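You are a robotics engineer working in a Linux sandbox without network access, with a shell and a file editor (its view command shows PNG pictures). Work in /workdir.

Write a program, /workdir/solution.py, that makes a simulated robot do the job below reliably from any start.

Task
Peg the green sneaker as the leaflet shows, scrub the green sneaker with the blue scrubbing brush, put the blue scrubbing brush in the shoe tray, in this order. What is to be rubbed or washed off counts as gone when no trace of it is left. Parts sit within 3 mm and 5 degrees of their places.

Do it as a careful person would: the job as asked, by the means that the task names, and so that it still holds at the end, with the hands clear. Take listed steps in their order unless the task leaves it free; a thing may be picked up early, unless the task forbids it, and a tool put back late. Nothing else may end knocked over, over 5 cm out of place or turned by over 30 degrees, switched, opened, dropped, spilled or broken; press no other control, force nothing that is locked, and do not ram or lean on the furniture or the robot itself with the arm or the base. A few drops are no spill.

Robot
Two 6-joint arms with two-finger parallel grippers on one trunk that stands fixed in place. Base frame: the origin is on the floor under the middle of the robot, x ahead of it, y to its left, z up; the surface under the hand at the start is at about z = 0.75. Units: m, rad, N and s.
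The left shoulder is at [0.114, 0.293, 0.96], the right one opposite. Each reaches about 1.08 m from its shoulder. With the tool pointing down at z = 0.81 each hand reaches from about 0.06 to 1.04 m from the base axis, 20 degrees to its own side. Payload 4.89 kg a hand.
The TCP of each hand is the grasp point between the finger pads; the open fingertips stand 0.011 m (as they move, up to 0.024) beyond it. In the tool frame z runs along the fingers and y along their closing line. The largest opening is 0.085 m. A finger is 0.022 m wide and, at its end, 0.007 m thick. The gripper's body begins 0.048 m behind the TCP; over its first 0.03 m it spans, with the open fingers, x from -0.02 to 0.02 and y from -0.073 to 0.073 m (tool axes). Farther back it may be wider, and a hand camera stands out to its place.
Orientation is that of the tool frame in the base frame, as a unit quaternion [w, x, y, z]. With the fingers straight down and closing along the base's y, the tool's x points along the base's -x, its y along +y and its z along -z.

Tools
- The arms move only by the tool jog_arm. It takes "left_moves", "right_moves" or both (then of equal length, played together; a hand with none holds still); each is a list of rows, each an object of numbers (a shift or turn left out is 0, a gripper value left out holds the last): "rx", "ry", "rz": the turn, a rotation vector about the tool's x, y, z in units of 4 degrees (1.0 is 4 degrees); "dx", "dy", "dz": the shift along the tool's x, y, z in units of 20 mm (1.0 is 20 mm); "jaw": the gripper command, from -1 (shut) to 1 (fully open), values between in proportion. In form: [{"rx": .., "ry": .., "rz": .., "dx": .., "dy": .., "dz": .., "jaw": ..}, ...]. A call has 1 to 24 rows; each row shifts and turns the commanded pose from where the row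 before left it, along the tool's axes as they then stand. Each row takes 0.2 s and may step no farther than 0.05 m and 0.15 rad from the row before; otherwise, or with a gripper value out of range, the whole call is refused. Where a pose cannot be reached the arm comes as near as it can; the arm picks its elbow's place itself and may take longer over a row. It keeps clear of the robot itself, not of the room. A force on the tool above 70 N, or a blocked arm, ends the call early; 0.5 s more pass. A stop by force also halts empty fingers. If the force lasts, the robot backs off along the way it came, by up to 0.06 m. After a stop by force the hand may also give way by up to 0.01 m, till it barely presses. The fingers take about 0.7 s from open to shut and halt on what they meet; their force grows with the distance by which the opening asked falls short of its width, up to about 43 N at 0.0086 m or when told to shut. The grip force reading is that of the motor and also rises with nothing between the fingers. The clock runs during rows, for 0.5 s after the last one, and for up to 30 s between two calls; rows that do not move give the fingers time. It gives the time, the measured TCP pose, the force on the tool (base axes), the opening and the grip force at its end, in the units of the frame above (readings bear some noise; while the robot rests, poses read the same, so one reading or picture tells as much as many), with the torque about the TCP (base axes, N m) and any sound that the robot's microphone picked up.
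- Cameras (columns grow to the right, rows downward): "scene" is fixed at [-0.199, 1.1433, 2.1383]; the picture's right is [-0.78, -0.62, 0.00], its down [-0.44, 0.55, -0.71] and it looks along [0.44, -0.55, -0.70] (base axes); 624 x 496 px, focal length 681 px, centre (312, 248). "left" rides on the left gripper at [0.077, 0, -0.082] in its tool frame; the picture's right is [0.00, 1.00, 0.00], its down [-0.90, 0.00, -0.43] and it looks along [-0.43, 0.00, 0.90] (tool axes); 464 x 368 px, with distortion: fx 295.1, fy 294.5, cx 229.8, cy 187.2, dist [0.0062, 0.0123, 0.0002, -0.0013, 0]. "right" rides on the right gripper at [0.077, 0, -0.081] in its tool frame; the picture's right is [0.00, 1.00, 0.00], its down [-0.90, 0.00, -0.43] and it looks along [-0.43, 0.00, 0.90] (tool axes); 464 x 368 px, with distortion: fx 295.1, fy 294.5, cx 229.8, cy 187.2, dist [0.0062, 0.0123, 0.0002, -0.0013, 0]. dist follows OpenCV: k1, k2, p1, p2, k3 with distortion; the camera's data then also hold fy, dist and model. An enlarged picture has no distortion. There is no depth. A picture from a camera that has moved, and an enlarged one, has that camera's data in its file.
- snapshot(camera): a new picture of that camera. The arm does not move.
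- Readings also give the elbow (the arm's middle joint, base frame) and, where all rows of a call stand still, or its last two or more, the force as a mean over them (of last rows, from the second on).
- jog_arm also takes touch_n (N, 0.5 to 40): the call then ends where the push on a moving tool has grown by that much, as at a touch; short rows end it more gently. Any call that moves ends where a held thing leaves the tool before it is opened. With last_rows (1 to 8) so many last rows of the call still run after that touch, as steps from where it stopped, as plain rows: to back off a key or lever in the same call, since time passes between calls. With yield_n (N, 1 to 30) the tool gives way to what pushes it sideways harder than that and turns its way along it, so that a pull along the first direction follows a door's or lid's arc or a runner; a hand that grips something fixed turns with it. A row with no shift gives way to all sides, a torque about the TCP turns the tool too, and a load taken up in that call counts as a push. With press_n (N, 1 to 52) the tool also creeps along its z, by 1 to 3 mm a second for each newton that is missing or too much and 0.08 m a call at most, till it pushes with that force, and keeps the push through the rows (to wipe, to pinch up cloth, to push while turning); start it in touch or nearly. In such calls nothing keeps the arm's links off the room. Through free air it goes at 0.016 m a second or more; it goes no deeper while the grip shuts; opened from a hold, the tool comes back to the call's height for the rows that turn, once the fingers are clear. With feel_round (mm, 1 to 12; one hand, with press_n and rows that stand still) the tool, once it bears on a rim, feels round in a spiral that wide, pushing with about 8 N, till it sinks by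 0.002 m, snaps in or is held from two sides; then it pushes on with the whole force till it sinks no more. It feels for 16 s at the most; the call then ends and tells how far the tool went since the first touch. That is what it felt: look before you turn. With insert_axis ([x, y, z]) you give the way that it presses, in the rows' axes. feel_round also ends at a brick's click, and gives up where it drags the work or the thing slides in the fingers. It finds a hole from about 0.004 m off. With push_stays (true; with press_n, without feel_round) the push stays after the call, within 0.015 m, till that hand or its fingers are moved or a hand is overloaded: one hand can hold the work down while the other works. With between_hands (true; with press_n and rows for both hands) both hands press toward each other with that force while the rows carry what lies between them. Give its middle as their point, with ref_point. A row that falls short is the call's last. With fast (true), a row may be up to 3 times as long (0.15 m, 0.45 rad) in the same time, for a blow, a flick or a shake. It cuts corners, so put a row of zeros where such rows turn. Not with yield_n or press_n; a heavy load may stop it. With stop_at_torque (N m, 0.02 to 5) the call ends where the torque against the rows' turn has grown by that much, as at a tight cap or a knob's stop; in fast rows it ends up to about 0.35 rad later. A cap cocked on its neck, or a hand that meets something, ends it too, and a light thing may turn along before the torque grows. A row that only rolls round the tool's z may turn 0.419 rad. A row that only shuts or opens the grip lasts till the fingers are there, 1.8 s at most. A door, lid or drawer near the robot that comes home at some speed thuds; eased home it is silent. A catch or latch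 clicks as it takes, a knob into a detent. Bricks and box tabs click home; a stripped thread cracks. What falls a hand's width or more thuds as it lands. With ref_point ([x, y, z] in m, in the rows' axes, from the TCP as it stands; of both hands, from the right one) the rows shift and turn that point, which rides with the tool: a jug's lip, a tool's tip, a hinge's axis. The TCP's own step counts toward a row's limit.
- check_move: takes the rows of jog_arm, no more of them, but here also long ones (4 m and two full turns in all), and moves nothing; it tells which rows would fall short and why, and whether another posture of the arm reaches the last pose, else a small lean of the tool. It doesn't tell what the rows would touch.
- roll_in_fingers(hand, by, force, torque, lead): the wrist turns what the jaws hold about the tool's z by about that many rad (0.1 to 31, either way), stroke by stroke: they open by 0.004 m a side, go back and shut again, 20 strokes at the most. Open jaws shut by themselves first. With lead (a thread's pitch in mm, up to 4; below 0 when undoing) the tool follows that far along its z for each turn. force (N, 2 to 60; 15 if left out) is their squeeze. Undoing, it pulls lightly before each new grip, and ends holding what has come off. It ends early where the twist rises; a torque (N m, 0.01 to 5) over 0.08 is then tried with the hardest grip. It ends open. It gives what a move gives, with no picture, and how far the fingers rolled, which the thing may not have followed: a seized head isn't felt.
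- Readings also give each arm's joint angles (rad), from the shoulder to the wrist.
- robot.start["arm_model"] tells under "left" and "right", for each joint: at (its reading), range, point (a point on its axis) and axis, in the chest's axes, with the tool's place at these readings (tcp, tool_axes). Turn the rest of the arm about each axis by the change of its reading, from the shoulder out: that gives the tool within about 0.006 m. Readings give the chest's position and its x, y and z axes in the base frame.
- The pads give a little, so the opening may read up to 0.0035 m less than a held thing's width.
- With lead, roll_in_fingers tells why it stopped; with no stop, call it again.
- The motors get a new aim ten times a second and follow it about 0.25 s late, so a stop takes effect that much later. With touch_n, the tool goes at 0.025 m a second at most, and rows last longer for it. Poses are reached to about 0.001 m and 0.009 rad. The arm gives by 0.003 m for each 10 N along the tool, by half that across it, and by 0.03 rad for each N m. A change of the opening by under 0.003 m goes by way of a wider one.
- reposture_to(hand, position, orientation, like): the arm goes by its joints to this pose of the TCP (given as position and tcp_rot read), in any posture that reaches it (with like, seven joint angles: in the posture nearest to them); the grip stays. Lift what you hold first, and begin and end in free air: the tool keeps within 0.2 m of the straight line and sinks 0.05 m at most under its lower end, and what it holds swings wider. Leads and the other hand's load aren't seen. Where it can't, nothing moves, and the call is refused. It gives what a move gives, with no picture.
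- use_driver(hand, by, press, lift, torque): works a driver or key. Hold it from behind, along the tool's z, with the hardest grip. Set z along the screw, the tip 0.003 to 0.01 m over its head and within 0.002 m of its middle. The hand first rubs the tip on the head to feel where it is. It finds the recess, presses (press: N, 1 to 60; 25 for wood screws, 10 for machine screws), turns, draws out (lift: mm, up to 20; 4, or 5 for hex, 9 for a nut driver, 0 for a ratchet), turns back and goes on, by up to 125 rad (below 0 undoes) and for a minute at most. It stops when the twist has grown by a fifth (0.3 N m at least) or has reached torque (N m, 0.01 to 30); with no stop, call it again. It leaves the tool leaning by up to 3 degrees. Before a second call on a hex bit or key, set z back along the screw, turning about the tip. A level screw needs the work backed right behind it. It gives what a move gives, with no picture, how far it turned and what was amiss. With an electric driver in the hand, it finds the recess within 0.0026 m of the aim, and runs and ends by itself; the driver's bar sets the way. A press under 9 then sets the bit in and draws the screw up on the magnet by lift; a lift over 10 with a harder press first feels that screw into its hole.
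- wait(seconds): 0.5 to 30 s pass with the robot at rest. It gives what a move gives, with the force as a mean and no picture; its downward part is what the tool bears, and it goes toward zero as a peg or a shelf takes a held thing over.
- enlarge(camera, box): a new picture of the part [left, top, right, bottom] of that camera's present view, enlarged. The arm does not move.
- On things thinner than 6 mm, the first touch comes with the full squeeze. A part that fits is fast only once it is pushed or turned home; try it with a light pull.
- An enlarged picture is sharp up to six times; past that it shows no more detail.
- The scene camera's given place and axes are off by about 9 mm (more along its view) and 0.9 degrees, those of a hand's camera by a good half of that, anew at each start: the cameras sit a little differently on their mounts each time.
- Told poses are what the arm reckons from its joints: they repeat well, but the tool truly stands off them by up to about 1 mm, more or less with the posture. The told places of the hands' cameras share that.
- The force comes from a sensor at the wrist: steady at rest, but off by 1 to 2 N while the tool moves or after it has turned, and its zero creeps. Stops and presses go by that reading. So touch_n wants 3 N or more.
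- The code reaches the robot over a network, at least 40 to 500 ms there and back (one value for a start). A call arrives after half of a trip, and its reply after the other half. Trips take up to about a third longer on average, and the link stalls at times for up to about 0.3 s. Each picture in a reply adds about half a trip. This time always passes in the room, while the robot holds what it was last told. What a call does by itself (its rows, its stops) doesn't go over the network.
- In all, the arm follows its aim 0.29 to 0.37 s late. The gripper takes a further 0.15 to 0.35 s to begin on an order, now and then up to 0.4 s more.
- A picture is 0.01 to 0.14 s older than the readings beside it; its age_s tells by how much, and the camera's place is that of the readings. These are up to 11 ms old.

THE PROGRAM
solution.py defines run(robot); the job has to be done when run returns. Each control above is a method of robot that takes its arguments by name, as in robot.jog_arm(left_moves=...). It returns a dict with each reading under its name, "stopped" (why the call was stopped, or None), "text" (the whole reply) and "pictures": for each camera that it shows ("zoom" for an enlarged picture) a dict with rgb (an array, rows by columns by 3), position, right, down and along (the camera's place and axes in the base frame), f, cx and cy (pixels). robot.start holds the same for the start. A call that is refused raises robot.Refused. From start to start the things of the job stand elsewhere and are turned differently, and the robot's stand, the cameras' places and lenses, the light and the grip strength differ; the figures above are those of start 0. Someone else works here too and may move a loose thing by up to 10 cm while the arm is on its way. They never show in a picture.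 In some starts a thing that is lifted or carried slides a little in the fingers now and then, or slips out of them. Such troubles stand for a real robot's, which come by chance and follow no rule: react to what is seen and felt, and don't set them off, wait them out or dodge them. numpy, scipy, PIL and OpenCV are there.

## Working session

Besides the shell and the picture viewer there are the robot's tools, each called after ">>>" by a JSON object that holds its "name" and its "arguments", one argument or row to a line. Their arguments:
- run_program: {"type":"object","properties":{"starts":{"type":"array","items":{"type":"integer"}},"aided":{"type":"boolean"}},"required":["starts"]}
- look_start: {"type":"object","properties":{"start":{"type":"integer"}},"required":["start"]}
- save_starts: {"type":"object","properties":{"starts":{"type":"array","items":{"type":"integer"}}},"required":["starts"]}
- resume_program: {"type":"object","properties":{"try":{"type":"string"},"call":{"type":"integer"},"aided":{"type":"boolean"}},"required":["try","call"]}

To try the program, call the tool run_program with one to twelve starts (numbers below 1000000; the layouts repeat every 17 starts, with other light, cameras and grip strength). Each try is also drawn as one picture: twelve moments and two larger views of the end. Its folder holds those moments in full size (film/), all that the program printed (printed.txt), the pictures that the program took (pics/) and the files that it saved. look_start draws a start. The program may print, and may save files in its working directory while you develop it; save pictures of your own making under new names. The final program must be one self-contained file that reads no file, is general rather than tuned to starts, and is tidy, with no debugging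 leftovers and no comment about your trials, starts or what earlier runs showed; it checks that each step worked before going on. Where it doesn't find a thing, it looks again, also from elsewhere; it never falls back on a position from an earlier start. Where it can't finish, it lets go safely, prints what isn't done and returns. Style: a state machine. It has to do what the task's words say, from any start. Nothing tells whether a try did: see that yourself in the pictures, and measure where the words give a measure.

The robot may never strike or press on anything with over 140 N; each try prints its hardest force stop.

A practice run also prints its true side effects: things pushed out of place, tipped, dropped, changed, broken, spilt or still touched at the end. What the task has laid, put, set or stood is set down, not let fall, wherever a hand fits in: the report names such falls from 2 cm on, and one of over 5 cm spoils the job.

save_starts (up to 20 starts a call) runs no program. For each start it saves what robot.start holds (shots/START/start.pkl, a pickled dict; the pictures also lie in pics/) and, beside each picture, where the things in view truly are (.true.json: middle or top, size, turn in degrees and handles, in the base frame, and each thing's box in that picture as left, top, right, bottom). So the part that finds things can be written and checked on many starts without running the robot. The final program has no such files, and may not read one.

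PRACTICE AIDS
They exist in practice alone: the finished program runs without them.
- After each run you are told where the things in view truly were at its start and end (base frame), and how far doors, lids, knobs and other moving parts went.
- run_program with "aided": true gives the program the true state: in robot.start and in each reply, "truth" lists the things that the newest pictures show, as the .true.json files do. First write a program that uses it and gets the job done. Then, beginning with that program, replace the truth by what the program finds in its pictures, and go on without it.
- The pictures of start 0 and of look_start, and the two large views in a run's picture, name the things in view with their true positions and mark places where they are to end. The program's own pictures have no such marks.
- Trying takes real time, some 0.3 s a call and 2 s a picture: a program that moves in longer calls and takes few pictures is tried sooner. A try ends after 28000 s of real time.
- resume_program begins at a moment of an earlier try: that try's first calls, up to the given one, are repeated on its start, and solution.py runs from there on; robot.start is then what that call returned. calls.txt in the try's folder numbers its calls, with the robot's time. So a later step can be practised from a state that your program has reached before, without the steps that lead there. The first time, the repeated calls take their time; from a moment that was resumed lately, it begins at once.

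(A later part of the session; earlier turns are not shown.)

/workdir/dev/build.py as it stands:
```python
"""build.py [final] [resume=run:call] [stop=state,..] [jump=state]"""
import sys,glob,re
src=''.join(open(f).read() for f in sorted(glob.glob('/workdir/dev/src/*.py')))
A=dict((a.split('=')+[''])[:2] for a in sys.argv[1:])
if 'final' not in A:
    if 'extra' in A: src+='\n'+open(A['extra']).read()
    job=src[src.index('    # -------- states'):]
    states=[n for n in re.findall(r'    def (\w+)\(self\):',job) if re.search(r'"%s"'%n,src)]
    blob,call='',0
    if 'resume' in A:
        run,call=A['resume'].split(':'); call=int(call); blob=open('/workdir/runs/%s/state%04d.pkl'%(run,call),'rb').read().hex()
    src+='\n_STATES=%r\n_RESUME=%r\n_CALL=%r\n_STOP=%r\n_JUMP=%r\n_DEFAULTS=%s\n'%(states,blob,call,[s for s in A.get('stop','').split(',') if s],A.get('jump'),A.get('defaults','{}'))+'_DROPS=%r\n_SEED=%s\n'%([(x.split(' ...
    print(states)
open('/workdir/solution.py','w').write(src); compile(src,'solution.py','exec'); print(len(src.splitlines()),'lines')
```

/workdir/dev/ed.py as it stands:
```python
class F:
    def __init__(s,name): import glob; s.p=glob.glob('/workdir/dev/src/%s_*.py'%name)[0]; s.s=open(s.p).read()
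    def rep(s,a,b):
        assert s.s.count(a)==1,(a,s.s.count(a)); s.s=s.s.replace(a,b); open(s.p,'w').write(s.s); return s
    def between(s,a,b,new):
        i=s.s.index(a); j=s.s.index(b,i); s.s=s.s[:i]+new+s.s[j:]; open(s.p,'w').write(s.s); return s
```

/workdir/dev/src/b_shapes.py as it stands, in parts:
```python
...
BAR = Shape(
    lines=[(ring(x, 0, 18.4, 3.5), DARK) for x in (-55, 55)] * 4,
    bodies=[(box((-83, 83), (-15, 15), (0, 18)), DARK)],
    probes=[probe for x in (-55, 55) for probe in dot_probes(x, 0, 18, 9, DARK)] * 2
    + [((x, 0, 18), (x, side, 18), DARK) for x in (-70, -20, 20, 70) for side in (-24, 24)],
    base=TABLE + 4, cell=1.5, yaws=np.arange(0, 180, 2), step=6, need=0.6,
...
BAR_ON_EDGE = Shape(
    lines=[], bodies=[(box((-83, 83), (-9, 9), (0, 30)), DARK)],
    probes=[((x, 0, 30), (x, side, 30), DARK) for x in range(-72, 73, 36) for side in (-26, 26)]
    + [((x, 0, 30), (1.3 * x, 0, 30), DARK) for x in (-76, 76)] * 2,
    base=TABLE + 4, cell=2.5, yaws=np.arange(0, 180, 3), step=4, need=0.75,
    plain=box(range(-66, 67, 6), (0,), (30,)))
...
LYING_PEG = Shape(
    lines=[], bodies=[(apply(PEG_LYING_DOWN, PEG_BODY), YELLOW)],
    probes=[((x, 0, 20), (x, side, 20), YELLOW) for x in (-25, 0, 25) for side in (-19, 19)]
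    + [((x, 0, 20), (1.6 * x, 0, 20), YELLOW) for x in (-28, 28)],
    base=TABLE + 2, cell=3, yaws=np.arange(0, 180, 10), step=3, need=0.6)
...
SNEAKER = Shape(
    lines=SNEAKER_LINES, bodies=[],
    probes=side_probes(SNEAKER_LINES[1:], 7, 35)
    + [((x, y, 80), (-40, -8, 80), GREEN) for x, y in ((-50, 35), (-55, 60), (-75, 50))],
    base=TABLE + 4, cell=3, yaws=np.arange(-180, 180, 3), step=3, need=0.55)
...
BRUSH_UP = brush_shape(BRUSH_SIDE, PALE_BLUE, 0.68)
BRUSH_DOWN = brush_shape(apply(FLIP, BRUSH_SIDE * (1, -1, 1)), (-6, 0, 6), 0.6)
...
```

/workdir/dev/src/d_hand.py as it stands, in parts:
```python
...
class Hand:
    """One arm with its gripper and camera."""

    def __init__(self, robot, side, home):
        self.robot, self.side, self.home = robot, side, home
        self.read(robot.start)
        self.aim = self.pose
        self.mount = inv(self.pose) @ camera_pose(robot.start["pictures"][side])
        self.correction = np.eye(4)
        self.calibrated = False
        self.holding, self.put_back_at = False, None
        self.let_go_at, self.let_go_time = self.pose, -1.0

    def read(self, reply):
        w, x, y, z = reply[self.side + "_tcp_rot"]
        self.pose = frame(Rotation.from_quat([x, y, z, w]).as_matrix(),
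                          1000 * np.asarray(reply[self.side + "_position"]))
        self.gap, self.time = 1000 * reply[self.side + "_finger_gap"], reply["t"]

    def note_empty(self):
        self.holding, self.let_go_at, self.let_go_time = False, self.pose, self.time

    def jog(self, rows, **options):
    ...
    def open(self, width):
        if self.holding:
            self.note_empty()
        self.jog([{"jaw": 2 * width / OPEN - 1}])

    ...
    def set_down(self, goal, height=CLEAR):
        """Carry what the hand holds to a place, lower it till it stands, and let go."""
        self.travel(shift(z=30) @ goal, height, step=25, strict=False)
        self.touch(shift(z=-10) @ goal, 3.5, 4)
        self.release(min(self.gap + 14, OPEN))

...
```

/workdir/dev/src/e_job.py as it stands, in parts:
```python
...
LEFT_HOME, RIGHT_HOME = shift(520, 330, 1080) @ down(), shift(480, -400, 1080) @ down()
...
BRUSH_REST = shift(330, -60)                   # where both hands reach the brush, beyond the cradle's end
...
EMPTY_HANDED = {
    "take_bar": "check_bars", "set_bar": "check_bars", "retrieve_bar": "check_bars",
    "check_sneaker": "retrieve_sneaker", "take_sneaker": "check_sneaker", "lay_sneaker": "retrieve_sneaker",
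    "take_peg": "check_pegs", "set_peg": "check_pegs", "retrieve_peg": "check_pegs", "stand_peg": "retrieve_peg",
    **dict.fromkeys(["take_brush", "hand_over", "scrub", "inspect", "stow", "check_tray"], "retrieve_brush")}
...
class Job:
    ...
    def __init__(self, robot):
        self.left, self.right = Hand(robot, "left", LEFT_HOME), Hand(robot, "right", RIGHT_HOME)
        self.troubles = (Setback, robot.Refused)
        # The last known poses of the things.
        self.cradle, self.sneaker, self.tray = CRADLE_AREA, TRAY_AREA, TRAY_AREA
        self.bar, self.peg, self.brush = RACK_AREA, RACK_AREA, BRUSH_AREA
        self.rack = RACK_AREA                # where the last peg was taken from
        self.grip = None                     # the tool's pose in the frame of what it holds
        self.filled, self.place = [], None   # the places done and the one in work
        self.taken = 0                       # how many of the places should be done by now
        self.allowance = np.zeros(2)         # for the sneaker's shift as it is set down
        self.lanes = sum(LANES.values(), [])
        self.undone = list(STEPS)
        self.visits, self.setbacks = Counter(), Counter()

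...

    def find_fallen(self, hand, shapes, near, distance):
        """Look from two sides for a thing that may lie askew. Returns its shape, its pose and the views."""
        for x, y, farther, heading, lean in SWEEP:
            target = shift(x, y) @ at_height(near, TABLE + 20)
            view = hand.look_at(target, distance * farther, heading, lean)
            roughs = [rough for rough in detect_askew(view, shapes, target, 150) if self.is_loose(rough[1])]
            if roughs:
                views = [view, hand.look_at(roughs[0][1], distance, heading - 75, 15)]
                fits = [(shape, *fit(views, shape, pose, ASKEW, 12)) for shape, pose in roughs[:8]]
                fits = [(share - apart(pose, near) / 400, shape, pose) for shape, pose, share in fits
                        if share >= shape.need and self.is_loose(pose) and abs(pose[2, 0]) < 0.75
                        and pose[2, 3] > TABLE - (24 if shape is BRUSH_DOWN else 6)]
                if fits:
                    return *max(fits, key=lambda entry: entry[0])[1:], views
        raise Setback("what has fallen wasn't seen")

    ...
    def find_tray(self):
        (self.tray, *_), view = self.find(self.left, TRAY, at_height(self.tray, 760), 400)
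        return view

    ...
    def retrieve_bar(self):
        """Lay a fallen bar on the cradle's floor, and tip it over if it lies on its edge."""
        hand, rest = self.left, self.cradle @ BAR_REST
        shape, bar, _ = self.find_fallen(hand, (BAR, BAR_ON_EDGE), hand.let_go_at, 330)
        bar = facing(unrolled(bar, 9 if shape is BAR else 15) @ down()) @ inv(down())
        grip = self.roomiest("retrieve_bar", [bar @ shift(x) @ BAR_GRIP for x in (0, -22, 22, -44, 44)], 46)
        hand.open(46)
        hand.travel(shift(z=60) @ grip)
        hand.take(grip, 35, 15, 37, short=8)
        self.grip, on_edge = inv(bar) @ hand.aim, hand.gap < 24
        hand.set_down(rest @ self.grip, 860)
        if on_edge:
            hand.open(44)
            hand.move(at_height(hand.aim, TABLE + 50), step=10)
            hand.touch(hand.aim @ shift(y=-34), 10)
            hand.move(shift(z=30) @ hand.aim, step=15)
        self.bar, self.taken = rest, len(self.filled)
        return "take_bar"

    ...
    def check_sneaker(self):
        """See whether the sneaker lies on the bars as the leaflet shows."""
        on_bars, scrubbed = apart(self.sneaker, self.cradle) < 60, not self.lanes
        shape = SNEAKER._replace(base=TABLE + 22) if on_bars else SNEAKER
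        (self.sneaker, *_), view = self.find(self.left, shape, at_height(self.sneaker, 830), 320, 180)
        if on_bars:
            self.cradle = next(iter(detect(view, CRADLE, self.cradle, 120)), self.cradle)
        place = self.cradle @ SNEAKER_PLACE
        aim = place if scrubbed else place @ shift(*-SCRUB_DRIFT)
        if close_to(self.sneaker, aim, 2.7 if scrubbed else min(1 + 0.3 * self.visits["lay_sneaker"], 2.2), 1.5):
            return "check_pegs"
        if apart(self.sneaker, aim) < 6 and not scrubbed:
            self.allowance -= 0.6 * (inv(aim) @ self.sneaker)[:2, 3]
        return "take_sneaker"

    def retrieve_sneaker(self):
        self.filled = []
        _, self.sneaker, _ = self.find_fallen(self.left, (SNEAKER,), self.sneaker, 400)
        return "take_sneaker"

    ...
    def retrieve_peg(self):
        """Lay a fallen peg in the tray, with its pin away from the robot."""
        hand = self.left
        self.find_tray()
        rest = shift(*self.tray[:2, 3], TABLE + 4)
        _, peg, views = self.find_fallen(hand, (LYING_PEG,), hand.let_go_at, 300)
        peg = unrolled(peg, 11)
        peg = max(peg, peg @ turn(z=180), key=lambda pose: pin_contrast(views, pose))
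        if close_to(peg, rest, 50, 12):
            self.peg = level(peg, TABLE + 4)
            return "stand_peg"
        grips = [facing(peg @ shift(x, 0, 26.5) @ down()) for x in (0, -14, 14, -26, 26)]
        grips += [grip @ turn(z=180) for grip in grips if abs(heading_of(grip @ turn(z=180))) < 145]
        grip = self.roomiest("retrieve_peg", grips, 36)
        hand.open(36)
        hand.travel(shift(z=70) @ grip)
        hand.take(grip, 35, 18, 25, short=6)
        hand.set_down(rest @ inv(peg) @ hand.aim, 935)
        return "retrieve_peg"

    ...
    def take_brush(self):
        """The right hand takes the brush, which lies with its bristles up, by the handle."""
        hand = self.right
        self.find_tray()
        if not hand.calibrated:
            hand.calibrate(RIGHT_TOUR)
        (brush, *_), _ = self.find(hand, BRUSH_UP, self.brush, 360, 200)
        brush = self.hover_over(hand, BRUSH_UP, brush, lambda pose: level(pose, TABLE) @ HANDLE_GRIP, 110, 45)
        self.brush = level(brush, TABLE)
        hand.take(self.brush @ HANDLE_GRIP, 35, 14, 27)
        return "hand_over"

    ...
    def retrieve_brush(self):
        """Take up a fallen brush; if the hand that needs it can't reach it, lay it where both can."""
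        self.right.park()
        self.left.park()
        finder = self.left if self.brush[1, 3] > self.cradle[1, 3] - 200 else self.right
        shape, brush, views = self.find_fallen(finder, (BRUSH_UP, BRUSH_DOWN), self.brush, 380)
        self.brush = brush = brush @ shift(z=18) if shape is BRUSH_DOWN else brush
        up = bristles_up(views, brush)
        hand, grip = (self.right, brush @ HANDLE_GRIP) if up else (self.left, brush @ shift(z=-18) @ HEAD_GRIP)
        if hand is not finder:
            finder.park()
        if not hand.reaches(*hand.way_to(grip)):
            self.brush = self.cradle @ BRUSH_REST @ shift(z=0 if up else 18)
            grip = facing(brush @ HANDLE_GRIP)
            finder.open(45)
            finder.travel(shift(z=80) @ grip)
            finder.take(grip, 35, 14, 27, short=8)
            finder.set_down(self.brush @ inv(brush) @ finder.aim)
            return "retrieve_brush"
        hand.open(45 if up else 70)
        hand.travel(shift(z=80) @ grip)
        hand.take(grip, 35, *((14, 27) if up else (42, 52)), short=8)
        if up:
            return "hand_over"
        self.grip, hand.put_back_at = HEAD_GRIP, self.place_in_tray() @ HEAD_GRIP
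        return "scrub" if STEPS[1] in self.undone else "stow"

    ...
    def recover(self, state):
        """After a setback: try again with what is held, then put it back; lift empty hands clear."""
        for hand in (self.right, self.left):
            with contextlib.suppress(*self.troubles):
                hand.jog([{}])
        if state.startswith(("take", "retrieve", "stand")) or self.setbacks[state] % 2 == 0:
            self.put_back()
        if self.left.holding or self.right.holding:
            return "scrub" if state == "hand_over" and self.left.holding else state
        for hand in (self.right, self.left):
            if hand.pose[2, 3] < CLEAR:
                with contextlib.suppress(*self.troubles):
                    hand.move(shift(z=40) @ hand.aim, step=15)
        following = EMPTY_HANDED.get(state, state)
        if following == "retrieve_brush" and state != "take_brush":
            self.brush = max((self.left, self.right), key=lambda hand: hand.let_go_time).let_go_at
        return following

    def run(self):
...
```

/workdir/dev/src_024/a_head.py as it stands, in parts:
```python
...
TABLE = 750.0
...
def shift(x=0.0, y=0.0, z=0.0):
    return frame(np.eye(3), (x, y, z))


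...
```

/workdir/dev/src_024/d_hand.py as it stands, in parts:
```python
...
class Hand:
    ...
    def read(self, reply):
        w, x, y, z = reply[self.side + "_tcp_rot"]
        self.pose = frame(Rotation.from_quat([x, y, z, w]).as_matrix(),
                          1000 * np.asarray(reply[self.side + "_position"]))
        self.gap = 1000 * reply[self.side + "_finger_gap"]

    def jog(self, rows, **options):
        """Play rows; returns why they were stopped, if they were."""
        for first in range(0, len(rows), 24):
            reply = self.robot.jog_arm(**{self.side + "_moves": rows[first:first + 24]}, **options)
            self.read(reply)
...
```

```bash
cd /workdir/dev && python - <<'E'
exec(open('/workdir/dev/ed.py').read())
d=F('d')
d.rep('''    def __init__(self, robot, side, home):
        self.robot, self.side, self.home = robot, side, home
''','''    def __init__(self, robot, side, home, whereabouts):
        self.robot, self.side, self.home, self.whereabouts = robot, side, home, whereabouts
''').rep("\n        self.let_go_at, self.let_go_time = self.pose, -1.0","")
d.rep('''        self.gap, self.time = 1000 * reply[self.side + "_finger_gap"], reply["t"]

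    def note_empty(self):
        self.holding, self.let_go_at, self.let_go_time = False, self.pose, self.time
''','''        self.gap = 1000 * reply[self.side + "_finger_gap"]

    def note_empty(self):
        self.holding = False
        self.whereabouts.append(self.pose)
''')
e=F('e')
e.rep('''        self.left, self.right = Hand(robot, "left", LEFT_HOME), Hand(robot, "right", RIGHT_HOME)
''','''        self.whereabouts = []                # the last entry is where to look for a thing that is lost
        self.left = Hand(robot, "left", LEFT_HOME, self.whereabouts)
        self.right = Hand(robot, "right", RIGHT_HOME, self.whereabouts)
''')
e.rep('''    def find_fallen(self, hand, shapes, near, distance):
        """Look from two sides for a thing that may lie askew. Returns its shape, its pose and the views."""
''','''    def find_fallen(self, hand, shapes, distance):
        """Look from two sides for a thing that may lie askew. Returns its shape, its pose and the views."""
        near = self.whereabouts[-1]
''').rep("(BAR, BAR_ON_EDGE), hand.let_go_at, 330)","(BAR, BAR_ON_EDGE), 330)").rep("(SNEAKER,), self.sneaker, 400)","(SNEAKER,), 400)").rep("(LYING_PEG,), hand.let_go_at, 300)","(LYING_PEG,), 300)").rep("(BRUSH_UP, BRUSH_DOWN), self.brush, 380)","(BRUSH_UP, BRUSH_DOWN), 380)")
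e.rep("""        shape = SNEAKER._replace(base=TABLE + 22) if on_bars else SNEAKER
""","""        shape = SNEAKER._replace(base=TABLE + 22) if on_bars else SNEAKER
        self.whereabouts.append(self.sneaker)
""").rep("""        hand = self.right
        self.find_tray()
""","""        hand = self.right
        self.whereabouts.append(self.brush)
        self.find_tray()
""").rep("if self.brush[1, 3] > self.cradle[1, 3] - 200","if self.whereabouts[-1][1, 3] > self.cradle[1, 3] - 200")
e.rep("""        self.brush = brush = brush @ shift(z=18) if shape is BRUSH_DOWN else brush
""","""        if shape is BRUSH_DOWN:
            brush = brush @ shift(z=18)
""").rep("""            self.brush = self.cradle @ BRUSH_REST @ shift(z=0 if up else 18)
""","").rep("finder.set_down(self.brush @ inv(brush) @ finder.aim)","finder.set_down(self.cradle @ BRUSH_REST @ shift(z=0 if up else 16) @ inv(brush) @ finder.aim)")
e.rep("""        following = EMPTY_HANDED.get(state, state)
        if following == "retrieve_brush" and state != "take_brush":
            self.brush = max((self.left, self.right), key=lambda hand: hand.let_go_time).let_go_at
        return following
""","""        return EMPTY_HANDED.get(state, state)
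""")
E
python build.py >/dev/null; grep -n "let_go" src/*.py
```

```text
(no output)
```

>>> {"name": "run_program", "arguments": {
  "starts": [36,23,20,43],
  "aided": true
}}

```text
start 36: the program crashed; ended at 0 s after 0 calls; force stops 0; side effects: none; picture: runs/028_start36/film.png
truly, at the start (base frame, m): scrubbing cradle middle [0.656, -0.026, 0.779], turned -92.0 degrees; rest bar middle [0.831, 0.07, 0.763], turned 0.0 degrees; rest bar middle [0.885, 0.07, 0.763], turned 0.0 degrees; holding peg middle [0.937, 0.135, 0.802], turned -90.0 degrees; holding peg middle [0.937, 0.07, 0.802], turned -90.0 degrees; holding peg middle [0.937, 0.005, 0.802], turned -90.0 degrees; green sneaker middle [0.71, 0.296, 0.804], turned 0.0 degrees; blue scrubbing brush middle [0.609, -0.554, 0.765], turned -101.0 degrees; new stud middle [0.628, 0.473, 0.776], turned -90.0 degrees
truly, at the end (base frame, m): scrubbing cradle middle [0.656, -0.026, 0.779], turned -92.0 degrees; rest bar middle [0.831, 0.07, 0.763], turned 0.0 degrees; rest bar middle [0.885, 0.07, 0.763], turned 0.0 degrees; holding peg middle [0.937, 0.135, 0.802], turned -90.0 degrees; holding peg middle [0.937, 0.07, 0.802], turned -90.0 degrees; holding peg middle [0.937, 0.005, 0.802], turned -90.0 degrees; green sneaker middle [0.71, 0.296, 0.804], turned 0.0 degrees; blue scrubbing brush middle [0.609, -0.554, 0.765], turned -101.0 degrees; new stud middle [0.628, 0.473, 0.776], turned -90.0 degrees
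Traceback (most recent call last):
  File "solution.py", line 1368, in run
    try: job.run()
         ~~~~~~~^^
  File "solution.py", line 1243, in run
    state = getattr(self, state)()
  File "solution.py", line 1346, in g
    pickle.dump((name,d),open('state%04d.pkl'%_S['n'],'wb')); _log('STATE',name)
    ~~~~~~~~~~~^^^^^^^^^^^^^^^^^^^^^^^^^^^^^^^^^^^^^^^^^^^^^
_pickle.PicklingError: Can't pickle <class '<run_path>.Lane'>: import of module '<run_path>' failed

start 23: the program crashed; ended at 0 s after 0 calls; force stops 0; side effects: none; picture: runs/028_start23/film.png
truly, at the start (base frame, m): scrubbing cradle middle [0.615, -0.035, 0.779], turned -90.0 degrees; rest bar middle [0.771, 0.063, 0.763], turned 4.0 degrees; rest bar middle [0.825, 0.067, 0.763], turned 4.0 degrees; holding peg middle [0.873, 0.135, 0.802], turned -86.0 degrees; holding peg middle [0.877, 0.07, 0.802], turned -86.0 degrees; holding peg middle [0.881, 0.005, 0.802], turned -86.0 degrees; green sneaker middle [0.648, 0.303, 0.804], turned -2.0 degrees; blue scrubbing brush middle [0.559, -0.533, 0.765], turned -105.0 degrees; new stud middle [0.578, 0.473, 0.776], turned -90.0 degrees; new stud middle [0.632, 0.473, 0.776], turned -90.0 degrees; new stud middle [0.578, 0.527, 0.776], turned -90.0 degrees; shoe tray middle [0.648, 0.302, 0.756], turned -92.0 degrees; worn stud middle [0.593, 0.663, 0.91], turned -90.0 degrees; stud block middle [0.605, 0.5, 0.759], turned -90.0 degrees; new stud middle [0.632, 0.527, 0.776], turned -90.0 degrees; worn stud middle [0.643, 0.663, 0.91], turned -90.0 degrees
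truly, at the end (base frame, m): scrubbing cradle middle [0.615, -0.035, 0.779], turned -90.0 degrees; rest bar middle [0.771, 0.063, 0.763], turned 4.0 degrees; rest bar middle [0.825, 0.067, 0.763], turned 4.0 degrees; holding peg middle [0.873, 0.135, 0.802], turned -86.0 degrees; holding peg middle [0.877, 0.07, 0.802], turned -86.0 degrees; holding peg middle [0.881, 0.005, 0.802], turned -86.0 degrees; green sneaker middle [0.648, 0.303, 0.804], turned -2.0 degrees; blue scrubbing brush middle [0.559, -0.533, 0.765], turned -105.0 degrees; new stud middle [0.578, 0.473, 0.776], turned -90.0 degrees; new stud middle [0.632, 0.473, 0.776], turned -90.0 degrees; new stud middle [0.578, 0.527, 0.776], turned -90.0 degrees; shoe tray middle [0.648, 0.302, 0.756], turned -92.0 degrees; worn stud middle [0.593, 0.663, 0.91], turned -90.0 degrees; stud block middle [0.605, 0.5, 0.759], turned -90.0 degrees; new stud middle [0.632, 0.527, 0.776], turned -90.0 degrees; worn stud middle [0.643, 0.663, 0.91], turned -90.0 degrees
Traceback (most recent call last):
  File "solution.py", line 1368, in run
    try: job.run()
         ~~~~~~~^^
  File "solution.py", line 1243, in run
    state = getattr(self, state)()
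  File "solution.py", line 1346, in g
    pickle.dump((name,d),open('state%04d.pkl'%_S['n'],'wb')); _log('STATE',name)
    ~~~~~~~~~~~^^^^^^^^^^^^^^^^^^^^^^^^^^^^^^^^^^^^^^^^^^^^^
_pickle.PicklingError: Can't pickle <class '<run_path>.Lane'>: import of module '<run_path>' failed

start 20: the program crashed; ended at 0 s after 0 calls; force stops 0; side effects: none; picture: runs/028_start20/film.png
truly, at the start (base frame, m): scrubbing cradle middle [0.66, 0.119, 0.779], turned -90.0 degrees; rest bar middle [0.831, 0.22, 0.763], turned 0.0 degrees; rest bar middle [0.885, 0.22, 0.763], turned 0.0 degrees; holding peg middle [0.937, 0.285, 0.802], turned -90.0 degrees; holding peg middle [0.937, 0.22, 0.802], turned -90.0 degrees; holding peg middle [0.937, 0.155, 0.802], turned -90.0 degrees; green sneaker middle [0.708, 0.464, 0.804], turned 2.0 degrees; blue scrubbing brush middle [0.565, -0.317, 0.765], turned 89.0 degrees
truly, at the end (base frame, m): scrubbing cradle middle [0.66, 0.119, 0.779], turned -90.0 degrees; rest bar middle [0.831, 0.22, 0.763], turned 0.0 degrees; rest bar middle [0.885, 0.22, 0.763], turned 0.0 degrees; holding peg middle [0.937, 0.285, 0.802], turned -90.0 degrees; holding peg middle [0.937, 0.22, 0.802], turned -90.0 degrees; holding peg middle [0.937, 0.155, 0.802], turned -90.0 degrees; green sneaker middle [0.708, 0.464, 0.804], turned 2.0 degrees; blue scrubbing brush middle [0.565, -0.317, 0.765], turned 89.0 degrees
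Traceback (most recent call last):
  File "solution.py", line 1368, in run
    try: job.run()
         ~~~~~~~^^
  File "solution.py", line 1243, in run
    state = getattr(self, state)()
  File "solution.py", line 1346, in g
    pickle.dump((name,d),open('state%04d.pkl'%_S['n'],'wb')); _log('STATE',name)
    ~~~~~~~~~~~^^^^^^^^^^^^^^^^^^^^^^^^^^^^^^^^^^^^^^^^^^^^^
_pickle.PicklingError: Can't pickle <class '<run_path>.Lane'>: import of module '<run_path>' failed

start 43: the program crashed; ended at 0 s after 0 calls; force stops 0; side effects: none; picture: runs/028_start43/film.png
truly, at the start (base frame, m): scrubbing cradle middle [0.551, 0.167, 0.779], turned -90.0 degrees; rest bar middle [0.727, 0.246, 0.763], turned -176.0 degrees; rest bar middle [0.795, 0.27, 0.763], turned 1.0 degrees; holding peg middle [0.847, 0.336, 0.802], turned -89.0 degrees; holding peg middle [0.847, 0.271, 0.802], turned -89.0 degrees; holding peg middle [0.848, 0.206, 0.802], turned -89.0 degrees; green sneaker middle [0.593, 0.52, 0.804], turned -1.0 degrees; blue scrubbing brush middle [0.539, -0.353, 0.765], turned -111.0 degrees; soap pump middle [0.649, -0.448, 0.912], slid to -0.0 (shut 0.0, open 0.01); pump top middle [0.648, -0.444, 0.823], turned -90.0 degrees; red water dipper middle [0.564, -0.599, 0.812], turned -113.0 degrees; soap pump bottle middle [0.648, -0.444, 0.813], turned -90.0 degrees; white spray cap middle [0.739, -0.482, 0.867], turned -102.0 degrees; white cleaner spray button middle [0.742, -0.439, 0.856], slid to -0.0 (shut 0.0, open 0.004); clear spray cap middle [0.742, -0.439, 0.848], turned -90.0 degrees; waterproofing spray can middle [0.739, -0.482, 0.805], turned -102.0 degrees
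truly, at the end (base frame, m): scrubbing cradle middle [0.551, 0.167, 0.779], turned -90.0 degrees; rest bar middle [0.727, 0.246, 0.763], turned -176.0 degrees; rest bar middle [0.795, 0.27, 0.763], turned 1.0 degrees; holding peg middle [0.847, 0.336, 0.802], turned -89.0 degrees; holding peg middle [0.847, 0.271, 0.802], turned -89.0 degrees; holding peg middle [0.848, 0.206, 0.802], turned -89.0 degrees; green sneaker middle [0.593, 0.52, 0.804], turned -1.0 degrees; blue scrubbing brush middle [0.539, -0.353, 0.765], turned -111.0 degrees; soap pump middle [0.649, -0.448, 0.912], slid to -0.0 (shut 0.0, open 0.01); pump top middle [0.648, -0.444, 0.823], turned -90.0 degrees; red water dipper middle [0.564, -0.599, 0.812], turned -113.0 degrees; soap pump bottle middle [0.648, -0.444, 0.813], turned -90.0 degrees; white spray cap middle [0.739, -0.482, 0.867], turned -102.0 degrees; white cleaner spray button middle [0.742, -0.439, 0.856], slid to -0.0 (shut 0.0, open 0.004); clear spray cap middle [0.742, -0.439, 0.848], turned -90.0 degrees; waterproofing spray can middle [0.739, -0.482, 0.805], turned -102.0 degrees
truly, parts that move: soap pump slides from 0 (shut) to 10 (open) mm: -0 at the start, -0 to -0 on the way, -0 at the end; white cleaner spray button slides from 0 (shut) to 4 (open) mm: -0 at the start, -0 to -0 on the way, -0 at the end
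Traceback (most recent call last):
  File "solution.py", line 1368, in run
    try: job.run()
         ~~~~~~~^^
  File "solution.py", line 1243, in run
    state = getattr(self, state)()
  File "solution.py", line 1346, in g
    pickle.dump((name,d),open('state%04d.pkl'%_S['n'],'wb')); _log('STATE',name)
    ~~~~~~~~~~~^^^^^^^^^^^^^^^^^^^^^^^^^^^^^^^^^^^^^^^^^^^^^
_pickle.PicklingError: Can't pickle <class '<run_path>.Lane'>: import of module '<run_path>' failed
```

```bash
cd /workdir/dev && python - <<'E'
h=open('hook.py').read()
h=h.replace("        pickle.dump((name,d),","        d['lanes']=[tuple(l) for l in d['lanes']]\n        pickle.dump((name,d),")
open('hook.py','w').write(h)
E
cat > chk.py <<'E'
import ast,builtins,sys,symtable,re
src=open('/workdir/solution.py').read(); tree=ast.parse(src)
top=symtable.symtable(src,'s','exec'); G={s.get_name() for s in top.get_symbols() if s.is_assigned() or s.is_imported() or s.is_namespace()}|set(dir(builtins))
used=set()
def walk(t):
    for s in t.get_symbols():
        if s.is_global() and s.is_referenced():
            used.add(s.get_name())
            if s.get_name() not in G: print('undefined',s.get_name(),'in',t.get_name())
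        if t.get_type()=='function' and s.is_local() and not s.is_referenced() and s.get_name() not in('_','self','.0') and not any(s.get_name() in c.get_identifiers() for c in t.get_children()): print('unused local',s.get_name(),'in',t.get_name())
    for c in t.get_children(): walk(c)
walk(top)
print('unused globals',sorted(n for n in G-set(dir(builtins))-used if not n.startswith('_')))
attrs={n.attr for n in ast.walk(tree) if isinstance(n,ast.Attribute) and isinstance(n.ctx,ast.Store)}|{n.name for n in ast.walk(tree) if isinstance(n,ast.FunctionDef)}
loads={n.attr for n in ast.walk(tree) if isinstance(n,ast.Attribute) and isinstance(n.ctx,ast.Load)}
for n in ast.walk(tree):
    if isinstance(n,ast.Attribute) and isinstance(n.value,ast.Name) and n.value.id in('self','hand','left','right','finder','view') and n.attr not in attrs: print('attr?',n.value.id,n.attr,n.lineno)
print('unused attrs',sorted(a for a in attrs-loads-used if '"%s"'%a not in src and not a.startswith('_')))
print('long',[i+1 for i,l in enumerate(src.split('# ======== dev')[0].splitlines()) if len(l)>120 and not l.startswith('_')])
E
python build.py final; python chk.py; python build.py > /dev/null
```

```text
1258 lines
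unused local step in resample
unused local tint in dot_probes
unused local z in rim_lines
unused local x in rim_lines
unused local y in rim_lines
unused local height in brush_shape
unused local seen in find_edges
unused local pose in errors
unused local peg in pin_contrast
unused local pin in pin_contrast
unused local beside in pin_contrast
unused local x in genexpr
unused local paleness in suds_left
unused local line in paleness
unused local pose in lambda
unused local wanted in find
unused local step in mark_done
unused globals ['dot_probes', 'run', 'tilt_of']
unused attrs ['dot_probes', 'errors', 'grip_for', 'layer', 'misses', 'moved', 'paleness', 'tilt_of']
long []
```

>>> {"name": "run_program", "arguments": {
  "starts": [36,23,20,43],
  "aided": true
}}

```text
start 36: the program ran to its end; ended at 422 s after 268 calls; force stops 2, the hardest at 77 N; side effects: boot jack was pushed out of place; rugby boot was pushed out of place; stud rack was pushed out of place; scrub brush is still touched; picture: runs/029_start36/film.png
truly, at the start (base frame, m): scrubbing cradle middle [0.656, -0.026, 0.779], turned -92.0 degrees; rest bar middle [0.831, 0.07, 0.763], turned 0.0 degrees; rest bar middle [0.885, 0.07, 0.763], turned 0.0 degrees; holding peg middle [0.937, 0.135, 0.802], turned -90.0 degrees; holding peg middle [0.937, 0.07, 0.802], turned -90.0 degrees; holding peg middle [0.937, 0.005, 0.802], turned -90.0 degrees; green sneaker middle [0.71, 0.296, 0.804], turned 0.0 degrees; blue scrubbing brush middle [0.609, -0.554, 0.765], turned -101.0 degrees; new stud middle [0.628, 0.473, 0.776], turned -90.0 degrees
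truly, at the end (base frame, m): scrubbing cradle middle [0.694, 0.162, 0.779], turned -79.0 degrees; rest bar middle [0.674, 0.26, 0.763], turned 102.0 degrees; holding peg middle [0.741, 0.166, 0.801], turned 62.0 degrees; holding peg middle [0.672, -0.009, 0.8], turned 27.0 degrees; holding peg middle [0.64, 0.32, 0.801], turned -156.0 degrees; green sneaker middle [0.714, 0.184, 0.822], turned -64.0 degrees; blue scrubbing brush middle [0.449, 0.334, 1.109], turned 177.0 degrees; right red sneaker middle [0.785, -0.396, 0.801], turned -41.0 degrees; shoe tray middle [0.688, 0.466, 0.756], turned -79.0 degrees; soap pump middle [0.749, -0.648, 0.912], slid to -0.0 (shut 0.0, open 0.01); pump top middle [0.748, -0.644, 0.823], turned -90.0 degrees
truly, parts that move: soap pump slides from 0 (shut) to 10 (open) mm: -0 at the start, -0 to -0 on the way, -0 at the end; white cleaner spray button slides from 0 (shut) to 4 (open) mm: -0 at the start, -0 to -0 on the way, -0 at the end
Setback in take_bar: the left hand met something on its way down
Setback in scrub: the left hand can't get where it has to
Setback in scrub: the left hand can't get where it has to
Setback in scrub: the left hand can't get where it has to
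Setback in scrub: the left hand can't get where it has to
Setback in scrub: the left hand can't get where it has to
Not done: scrubbing the sneaker; putting the brush in the tray

start 23: the program ran to its end; ended at 494 s after 285 calls; force stops 2, the hardest at 72 N; side effects: rugby boot was pushed out of place; boot jack was pushed out of place; scrap tin was pushed out of place; stud rack was pushed out of place; scrub brush is still touched; picture: runs/029_start23/film.png
truly, at the start (base frame, m): scrubbing cradle middle [0.615, -0.035, 0.779], turned -90.0 degrees; rest bar middle [0.771, 0.063, 0.763], turned 4.0 degrees; rest bar middle [0.825, 0.067, 0.763], turned 4.0 degrees; holding peg middle [0.873, 0.135, 0.802], turned -86.0 degrees; holding peg middle [0.877, 0.07, 0.802], turned -86.0 degrees; holding peg middle [0.881, 0.005, 0.802], turned -86.0 degrees; green sneaker middle [0.648, 0.303, 0.804], turned -2.0 degrees; blue scrubbing brush middle [0.559, -0.533, 0.765], turned -105.0 degrees; new stud middle [0.578, 0.473, 0.776], turned -90.0 degrees; new stud middle [0.632, 0.473, 0.776], turned -90.0 degrees; new stud middle [0.578, 0.527, 0.776], turned -90.0 degrees; shoe tray middle [0.648, 0.302, 0.756], turned -92.0 degrees; worn stud middle [0.593, 0.663, 0.91], turned -90.0 degrees; stud block middle [0.605, 0.5, 0.759], turned -90.0 degrees; new stud middle [0.632, 0.527, 0.776], turned -90.0 degrees; worn stud middle [0.643, 0.663, 0.91], turned -90.0 degrees
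truly, at the end (base frame, m): scrubbing cradle middle [0.658, 0.241, 0.779], turned -85.0 degrees; rest bar middle [0.663, 0.19, 0.763], turned 95.0 degrees; rest bar middle [0.65, 0.34, 0.763], turned 95.0 degrees; holding peg middle [0.704, 0.24, 0.801], turned 65.0 degrees; holding peg middle [0.618, 0.072, 0.8], turned 25.0 degrees; green sneaker middle [0.66, 0.246, 0.822], turned -93.0 degrees; blue scrubbing brush middle [0.459, 0.316, 1.112], turned -167.0 degrees; right red sneaker middle [0.741, -0.4, 0.801], turned -42.0 degrees; soap pump middle [0.699, -0.648, 0.912], slid to -0.0 (shut 0.0, open 0.01); pump top middle [0.698, -0.644, 0.823], turned -90.0 degrees; shoe tray middle [0.667, 0.542, 0.756], turned -85.0 degrees; soap pump bottle middle [0.698, -0.644, 0.813], turned -90.0 degrees; brass wire brush middle [0.773, -0.301, 0.76], turned -82.0 degrees
truly, parts that move: soap pump slides from 0 (shut) to 10 (open) mm: -0 at the start, -0 to -0 on the way, -0 at the end; white cleaner spray button slides from 0 (shut) to 4 (open) mm: -0 at the start, -0 to -0 on the way, -0 at the end
Setback in scrub: the left hand can't get where it has to
Setback in scrub: the left hand can't get where it has to
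Setback in scrub: stopped in row 5 (left hand): the held thing left the tool; the commanded pose is now the measured one
Setback in retrieve_brush: the left hand gripped 60 mm of nothing known
Setback in scrub: the left hand can't get where it has to
Setback in scrub: the left hand can't get where it has to
Not done: scrubbing the sneaker; putting the brush in the tray

start 20: the program ran to its end; ended at 567 s after 322 calls; force stops 0; side effects: none; picture: runs/029_start20/film.png
truly, at the start (base frame, m): scrubbing cradle middle [0.66, 0.119, 0.779], turned -90.0 degrees; rest bar middle [0.831, 0.22, 0.763], turned 0.0 degrees; rest bar middle [0.885, 0.22, 0.763], turned 0.0 degrees; holding peg middle [0.937, 0.285, 0.802], turned -90.0 degrees; holding peg middle [0.937, 0.22, 0.802], turned -90.0 degrees; holding peg middle [0.937, 0.155, 0.802], turned -90.0 degrees; green sneaker middle [0.708, 0.464, 0.804], turned 2.0 degrees; blue scrubbing brush middle [0.565, -0.317, 0.765], turned 89.0 degrees
truly, at the end (base frame, m): scrubbing cradle middle [0.66, 0.119, 0.779], turned -90.0 degrees; rest bar middle [0.66, 0.068, 0.763], turned 89.0 degrees; rest bar middle [0.661, 0.219, 0.763], turned 90.0 degrees; holding peg middle [0.705, 0.114, 0.801], turned 40.0 degrees; holding peg middle [0.604, -0.044, 0.8], turned 5.0 degrees; holding peg middle [0.639, 0.282, 0.8], turned -171.0 degrees; green sneaker middle [0.658, 0.121, 0.822], turned -90.0 degrees; blue scrubbing brush middle [0.706, 0.464, 0.767], turned -178.0 degrees; shoe tray top [0.707, 0.465, 0.754], turned -88.0 degrees; soap pump middle [0.749, -0.498, 0.912], slid to -0.0 (shut 0.0, open 0.01); pump top middle [0.748, -0.494, 0.823], turned -90.0 degrees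; soap pump bottle middle [0.748, -0.494, 0.813], turned -90.0 degrees; shoe tray middle [0.707, 0.465, 0.756], turned -88.0 degrees; right red sneaker middle [0.785, -0.246, 0.801], turned -41.0 degrees; red water dipper middle [0.687, -0.692, 0.812], turned -102.0 degrees; new stud middle [0.628, 0.623, 0.776], turned -90.0 degrees
truly, parts that move: soap pump slides from 0 (shut) to 10 (open) mm: -0 at the start, -0 to -0 on the way, -0 at the end; white cleaner spray button slides from 0 (shut) to 4 (open) mm: -0 at the start, -0 to -0 on the way, -0 at the end
The job is done.

start 43: the program ran to its end; ended at 745 s after 373 calls; force stops 0; side effects: none; picture: runs/029_start43/film.png
truly, at the start (base frame, m): scrubbing cradle middle [0.551, 0.167, 0.779], turned -90.0 degrees; rest bar middle [0.727, 0.246, 0.763], turned -176.0 degrees; rest bar middle [0.795, 0.27, 0.763], turned 1.0 degrees; holding peg middle [0.847, 0.336, 0.802], turned -89.0 degrees; holding peg middle [0.847, 0.271, 0.802], turned -89.0 degrees; holding peg middle [0.848, 0.206, 0.802], turned -89.0 degrees; green sneaker middle [0.593, 0.52, 0.804], turned -1.0 degrees; blue scrubbing brush middle [0.539, -0.353, 0.765], turned -111.0 degrees; soap pump middle [0.649, -0.448, 0.912], slid to -0.0 (shut 0.0, open 0.01); pump top middle [0.648, -0.444, 0.823], turned -90.0 degrees; red water dipper middle [0.564, -0.599, 0.812], turned -113.0 degrees; soap pump bottle middle [0.648, -0.444, 0.813], turned -90.0 degrees; white spray cap middle [0.739, -0.482, 0.867], turned -102.0 degrees; white cleaner spray button middle [0.742, -0.439, 0.856], slid to -0.0 (shut 0.0, open 0.004); clear spray cap middle [0.742, -0.439, 0.848], turned -90.0 degrees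; waterproofing spray can middle [0.739, -0.482, 0.805], turned -102.0 degrees
truly, at the end (base frame, m): scrubbing cradle middle [0.551, 0.167, 0.779], turned -90.0 degrees; rest bar middle [0.55, 0.116, 0.763], turned -90.0 degrees; rest bar middle [0.551, 0.266, 0.763], turned 90.0 degrees; holding peg middle [0.496, 0.003, 0.8], turned 101.0 degrees; holding peg middle [0.595, 0.162, 0.801], turned 43.0 degrees; holding peg middle [0.528, 0.33, 0.8], turned -170.0 degrees; green sneaker middle [0.547, 0.168, 0.822], turned -91.0 degrees; blue scrubbing brush middle [0.589, 0.518, 0.767], turned 180.0 degrees; shoe tray top [0.592, 0.52, 0.754], turned -91.0 degrees; soap pump middle [0.649, -0.448, 0.912], slid to -0.0 (shut 0.0, open 0.01); pump top middle [0.648, -0.444, 0.823], turned -90.0 degrees; soap pump bottle middle [0.648, -0.444, 0.813], turned -90.0 degrees; red water dipper middle [0.564, -0.599, 0.812], turned -113.0 degrees; white spray cap middle [0.739, -0.482, 0.867], turned -102.0 degrees; white cleaner spray button middle [0.742, -0.439, 0.856], slid to -0.0 (shut 0.0, open 0.004); clear spray cap middle [0.742, -0.439, 0.848], turned -90.0 degrees
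truly, parts that move: soap pump slides from 0 (shut) to 10 (open) mm: -0 at the start, -0 to -0 on the way, -0 at the end; white cleaner spray button slides from 0 (shut) to 4 (open) mm: -0 at the start, -0 to -0 on the way, -0 at the end
Setback in set_peg: the left hand lost what it held
The job is done.
```

```bash
cd /workdir/dev; ls; ls /workdir/runs | tail -8; ./st 029_start36; echo; ./st 029_start23
```

```text
_r.py
_r2.py
ba.py
build.py
cal.pkl
cal2.pkl
chk.py
cloud.npy
data.py
e1.py
ed.py
geo.py
hook.py
kin.py
leafrect.png
lg
lib.py
mont.py
p
py
reach.py
refine.py
shoe2.npz
shoe_h.npz
src
src_024
st
t1.py
t10.py
t11.py
t12.py
t13.py
t14.py
t2.py
t3.py
t4.py
t5.py
t6.py
t7.py
t8.py
t9.py
tr.py
u1.py
u2.py
u3.py
u4.py
u5.py
v1.py
v2.py
x
xlib.py
028_start20
028_start23
028_start36
028_start43
029_start20
029_start23
029_start36
029_start43
0:survey 17:check_bars 19:take_bar 28:set_bar 36:check_bars 38:take_bar [45  SETBACK the left hand met something on its way down] 48:check_bars 50:take_bar 62:take_bar 71:set_bar 80:check_bars 82:check_sneaker 84:take_sneaker 90:lay_sneaker 104:check_sneaker 106:check_pegs 108:take_peg 122:set_peg 134:check_pegs 136:take_peg 149:set_peg 160:check_pegs 162:take_peg 174:set_peg 185:check_pegs 187:take_brush 207:hand_over 222:scrub [224  SETBACK the left hand can't get where it has to] 226:scrub [228  SETBACK the left hand can't get where it has to] 236:retrieve_brush 248:scrub [250  SETBACK the left hand can't get where it has to] 252:scrub [254  SETBACK the left hand can't get where it has to] 259:scrub [261  SETBACK the left hand can't get where it has to] t=422.1

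0:survey 17:check_bars 19:take_bar 28:set_bar 36:check_bars 38:take_bar 50:take_bar 59:set_bar 67:check_bars 69:check_sneaker 71:take_sneaker 77:lay_sneaker 91:check_sneaker 93:check_pegs 95:take_peg 107:set_peg 118:check_pegs 120:take_peg 132:set_peg 143:check_pegs 145:take_peg 157:set_peg 168:check_pegs 170:take_brush 190:hand_over 205:scrub [207  SETBACK the left hand can't get where it has to] 209:scrub [211  SETBACK the left hand can't get where it has to] 216:scrub [217  SETBACK stopped in row 5 (left hand): the held thing left the tool; the commanded pose is now the measured one] 220:retrieve_brush [233  SETBACK the left hand gripped 60 mm of nothing known] 236:retrieve_brush 255:retrieve_brush 269:scrub [271  SETBACK the left hand can't get where it has to] 276:scrub [278  SETBACK the left hand can't get where it has to] t=493.5
```

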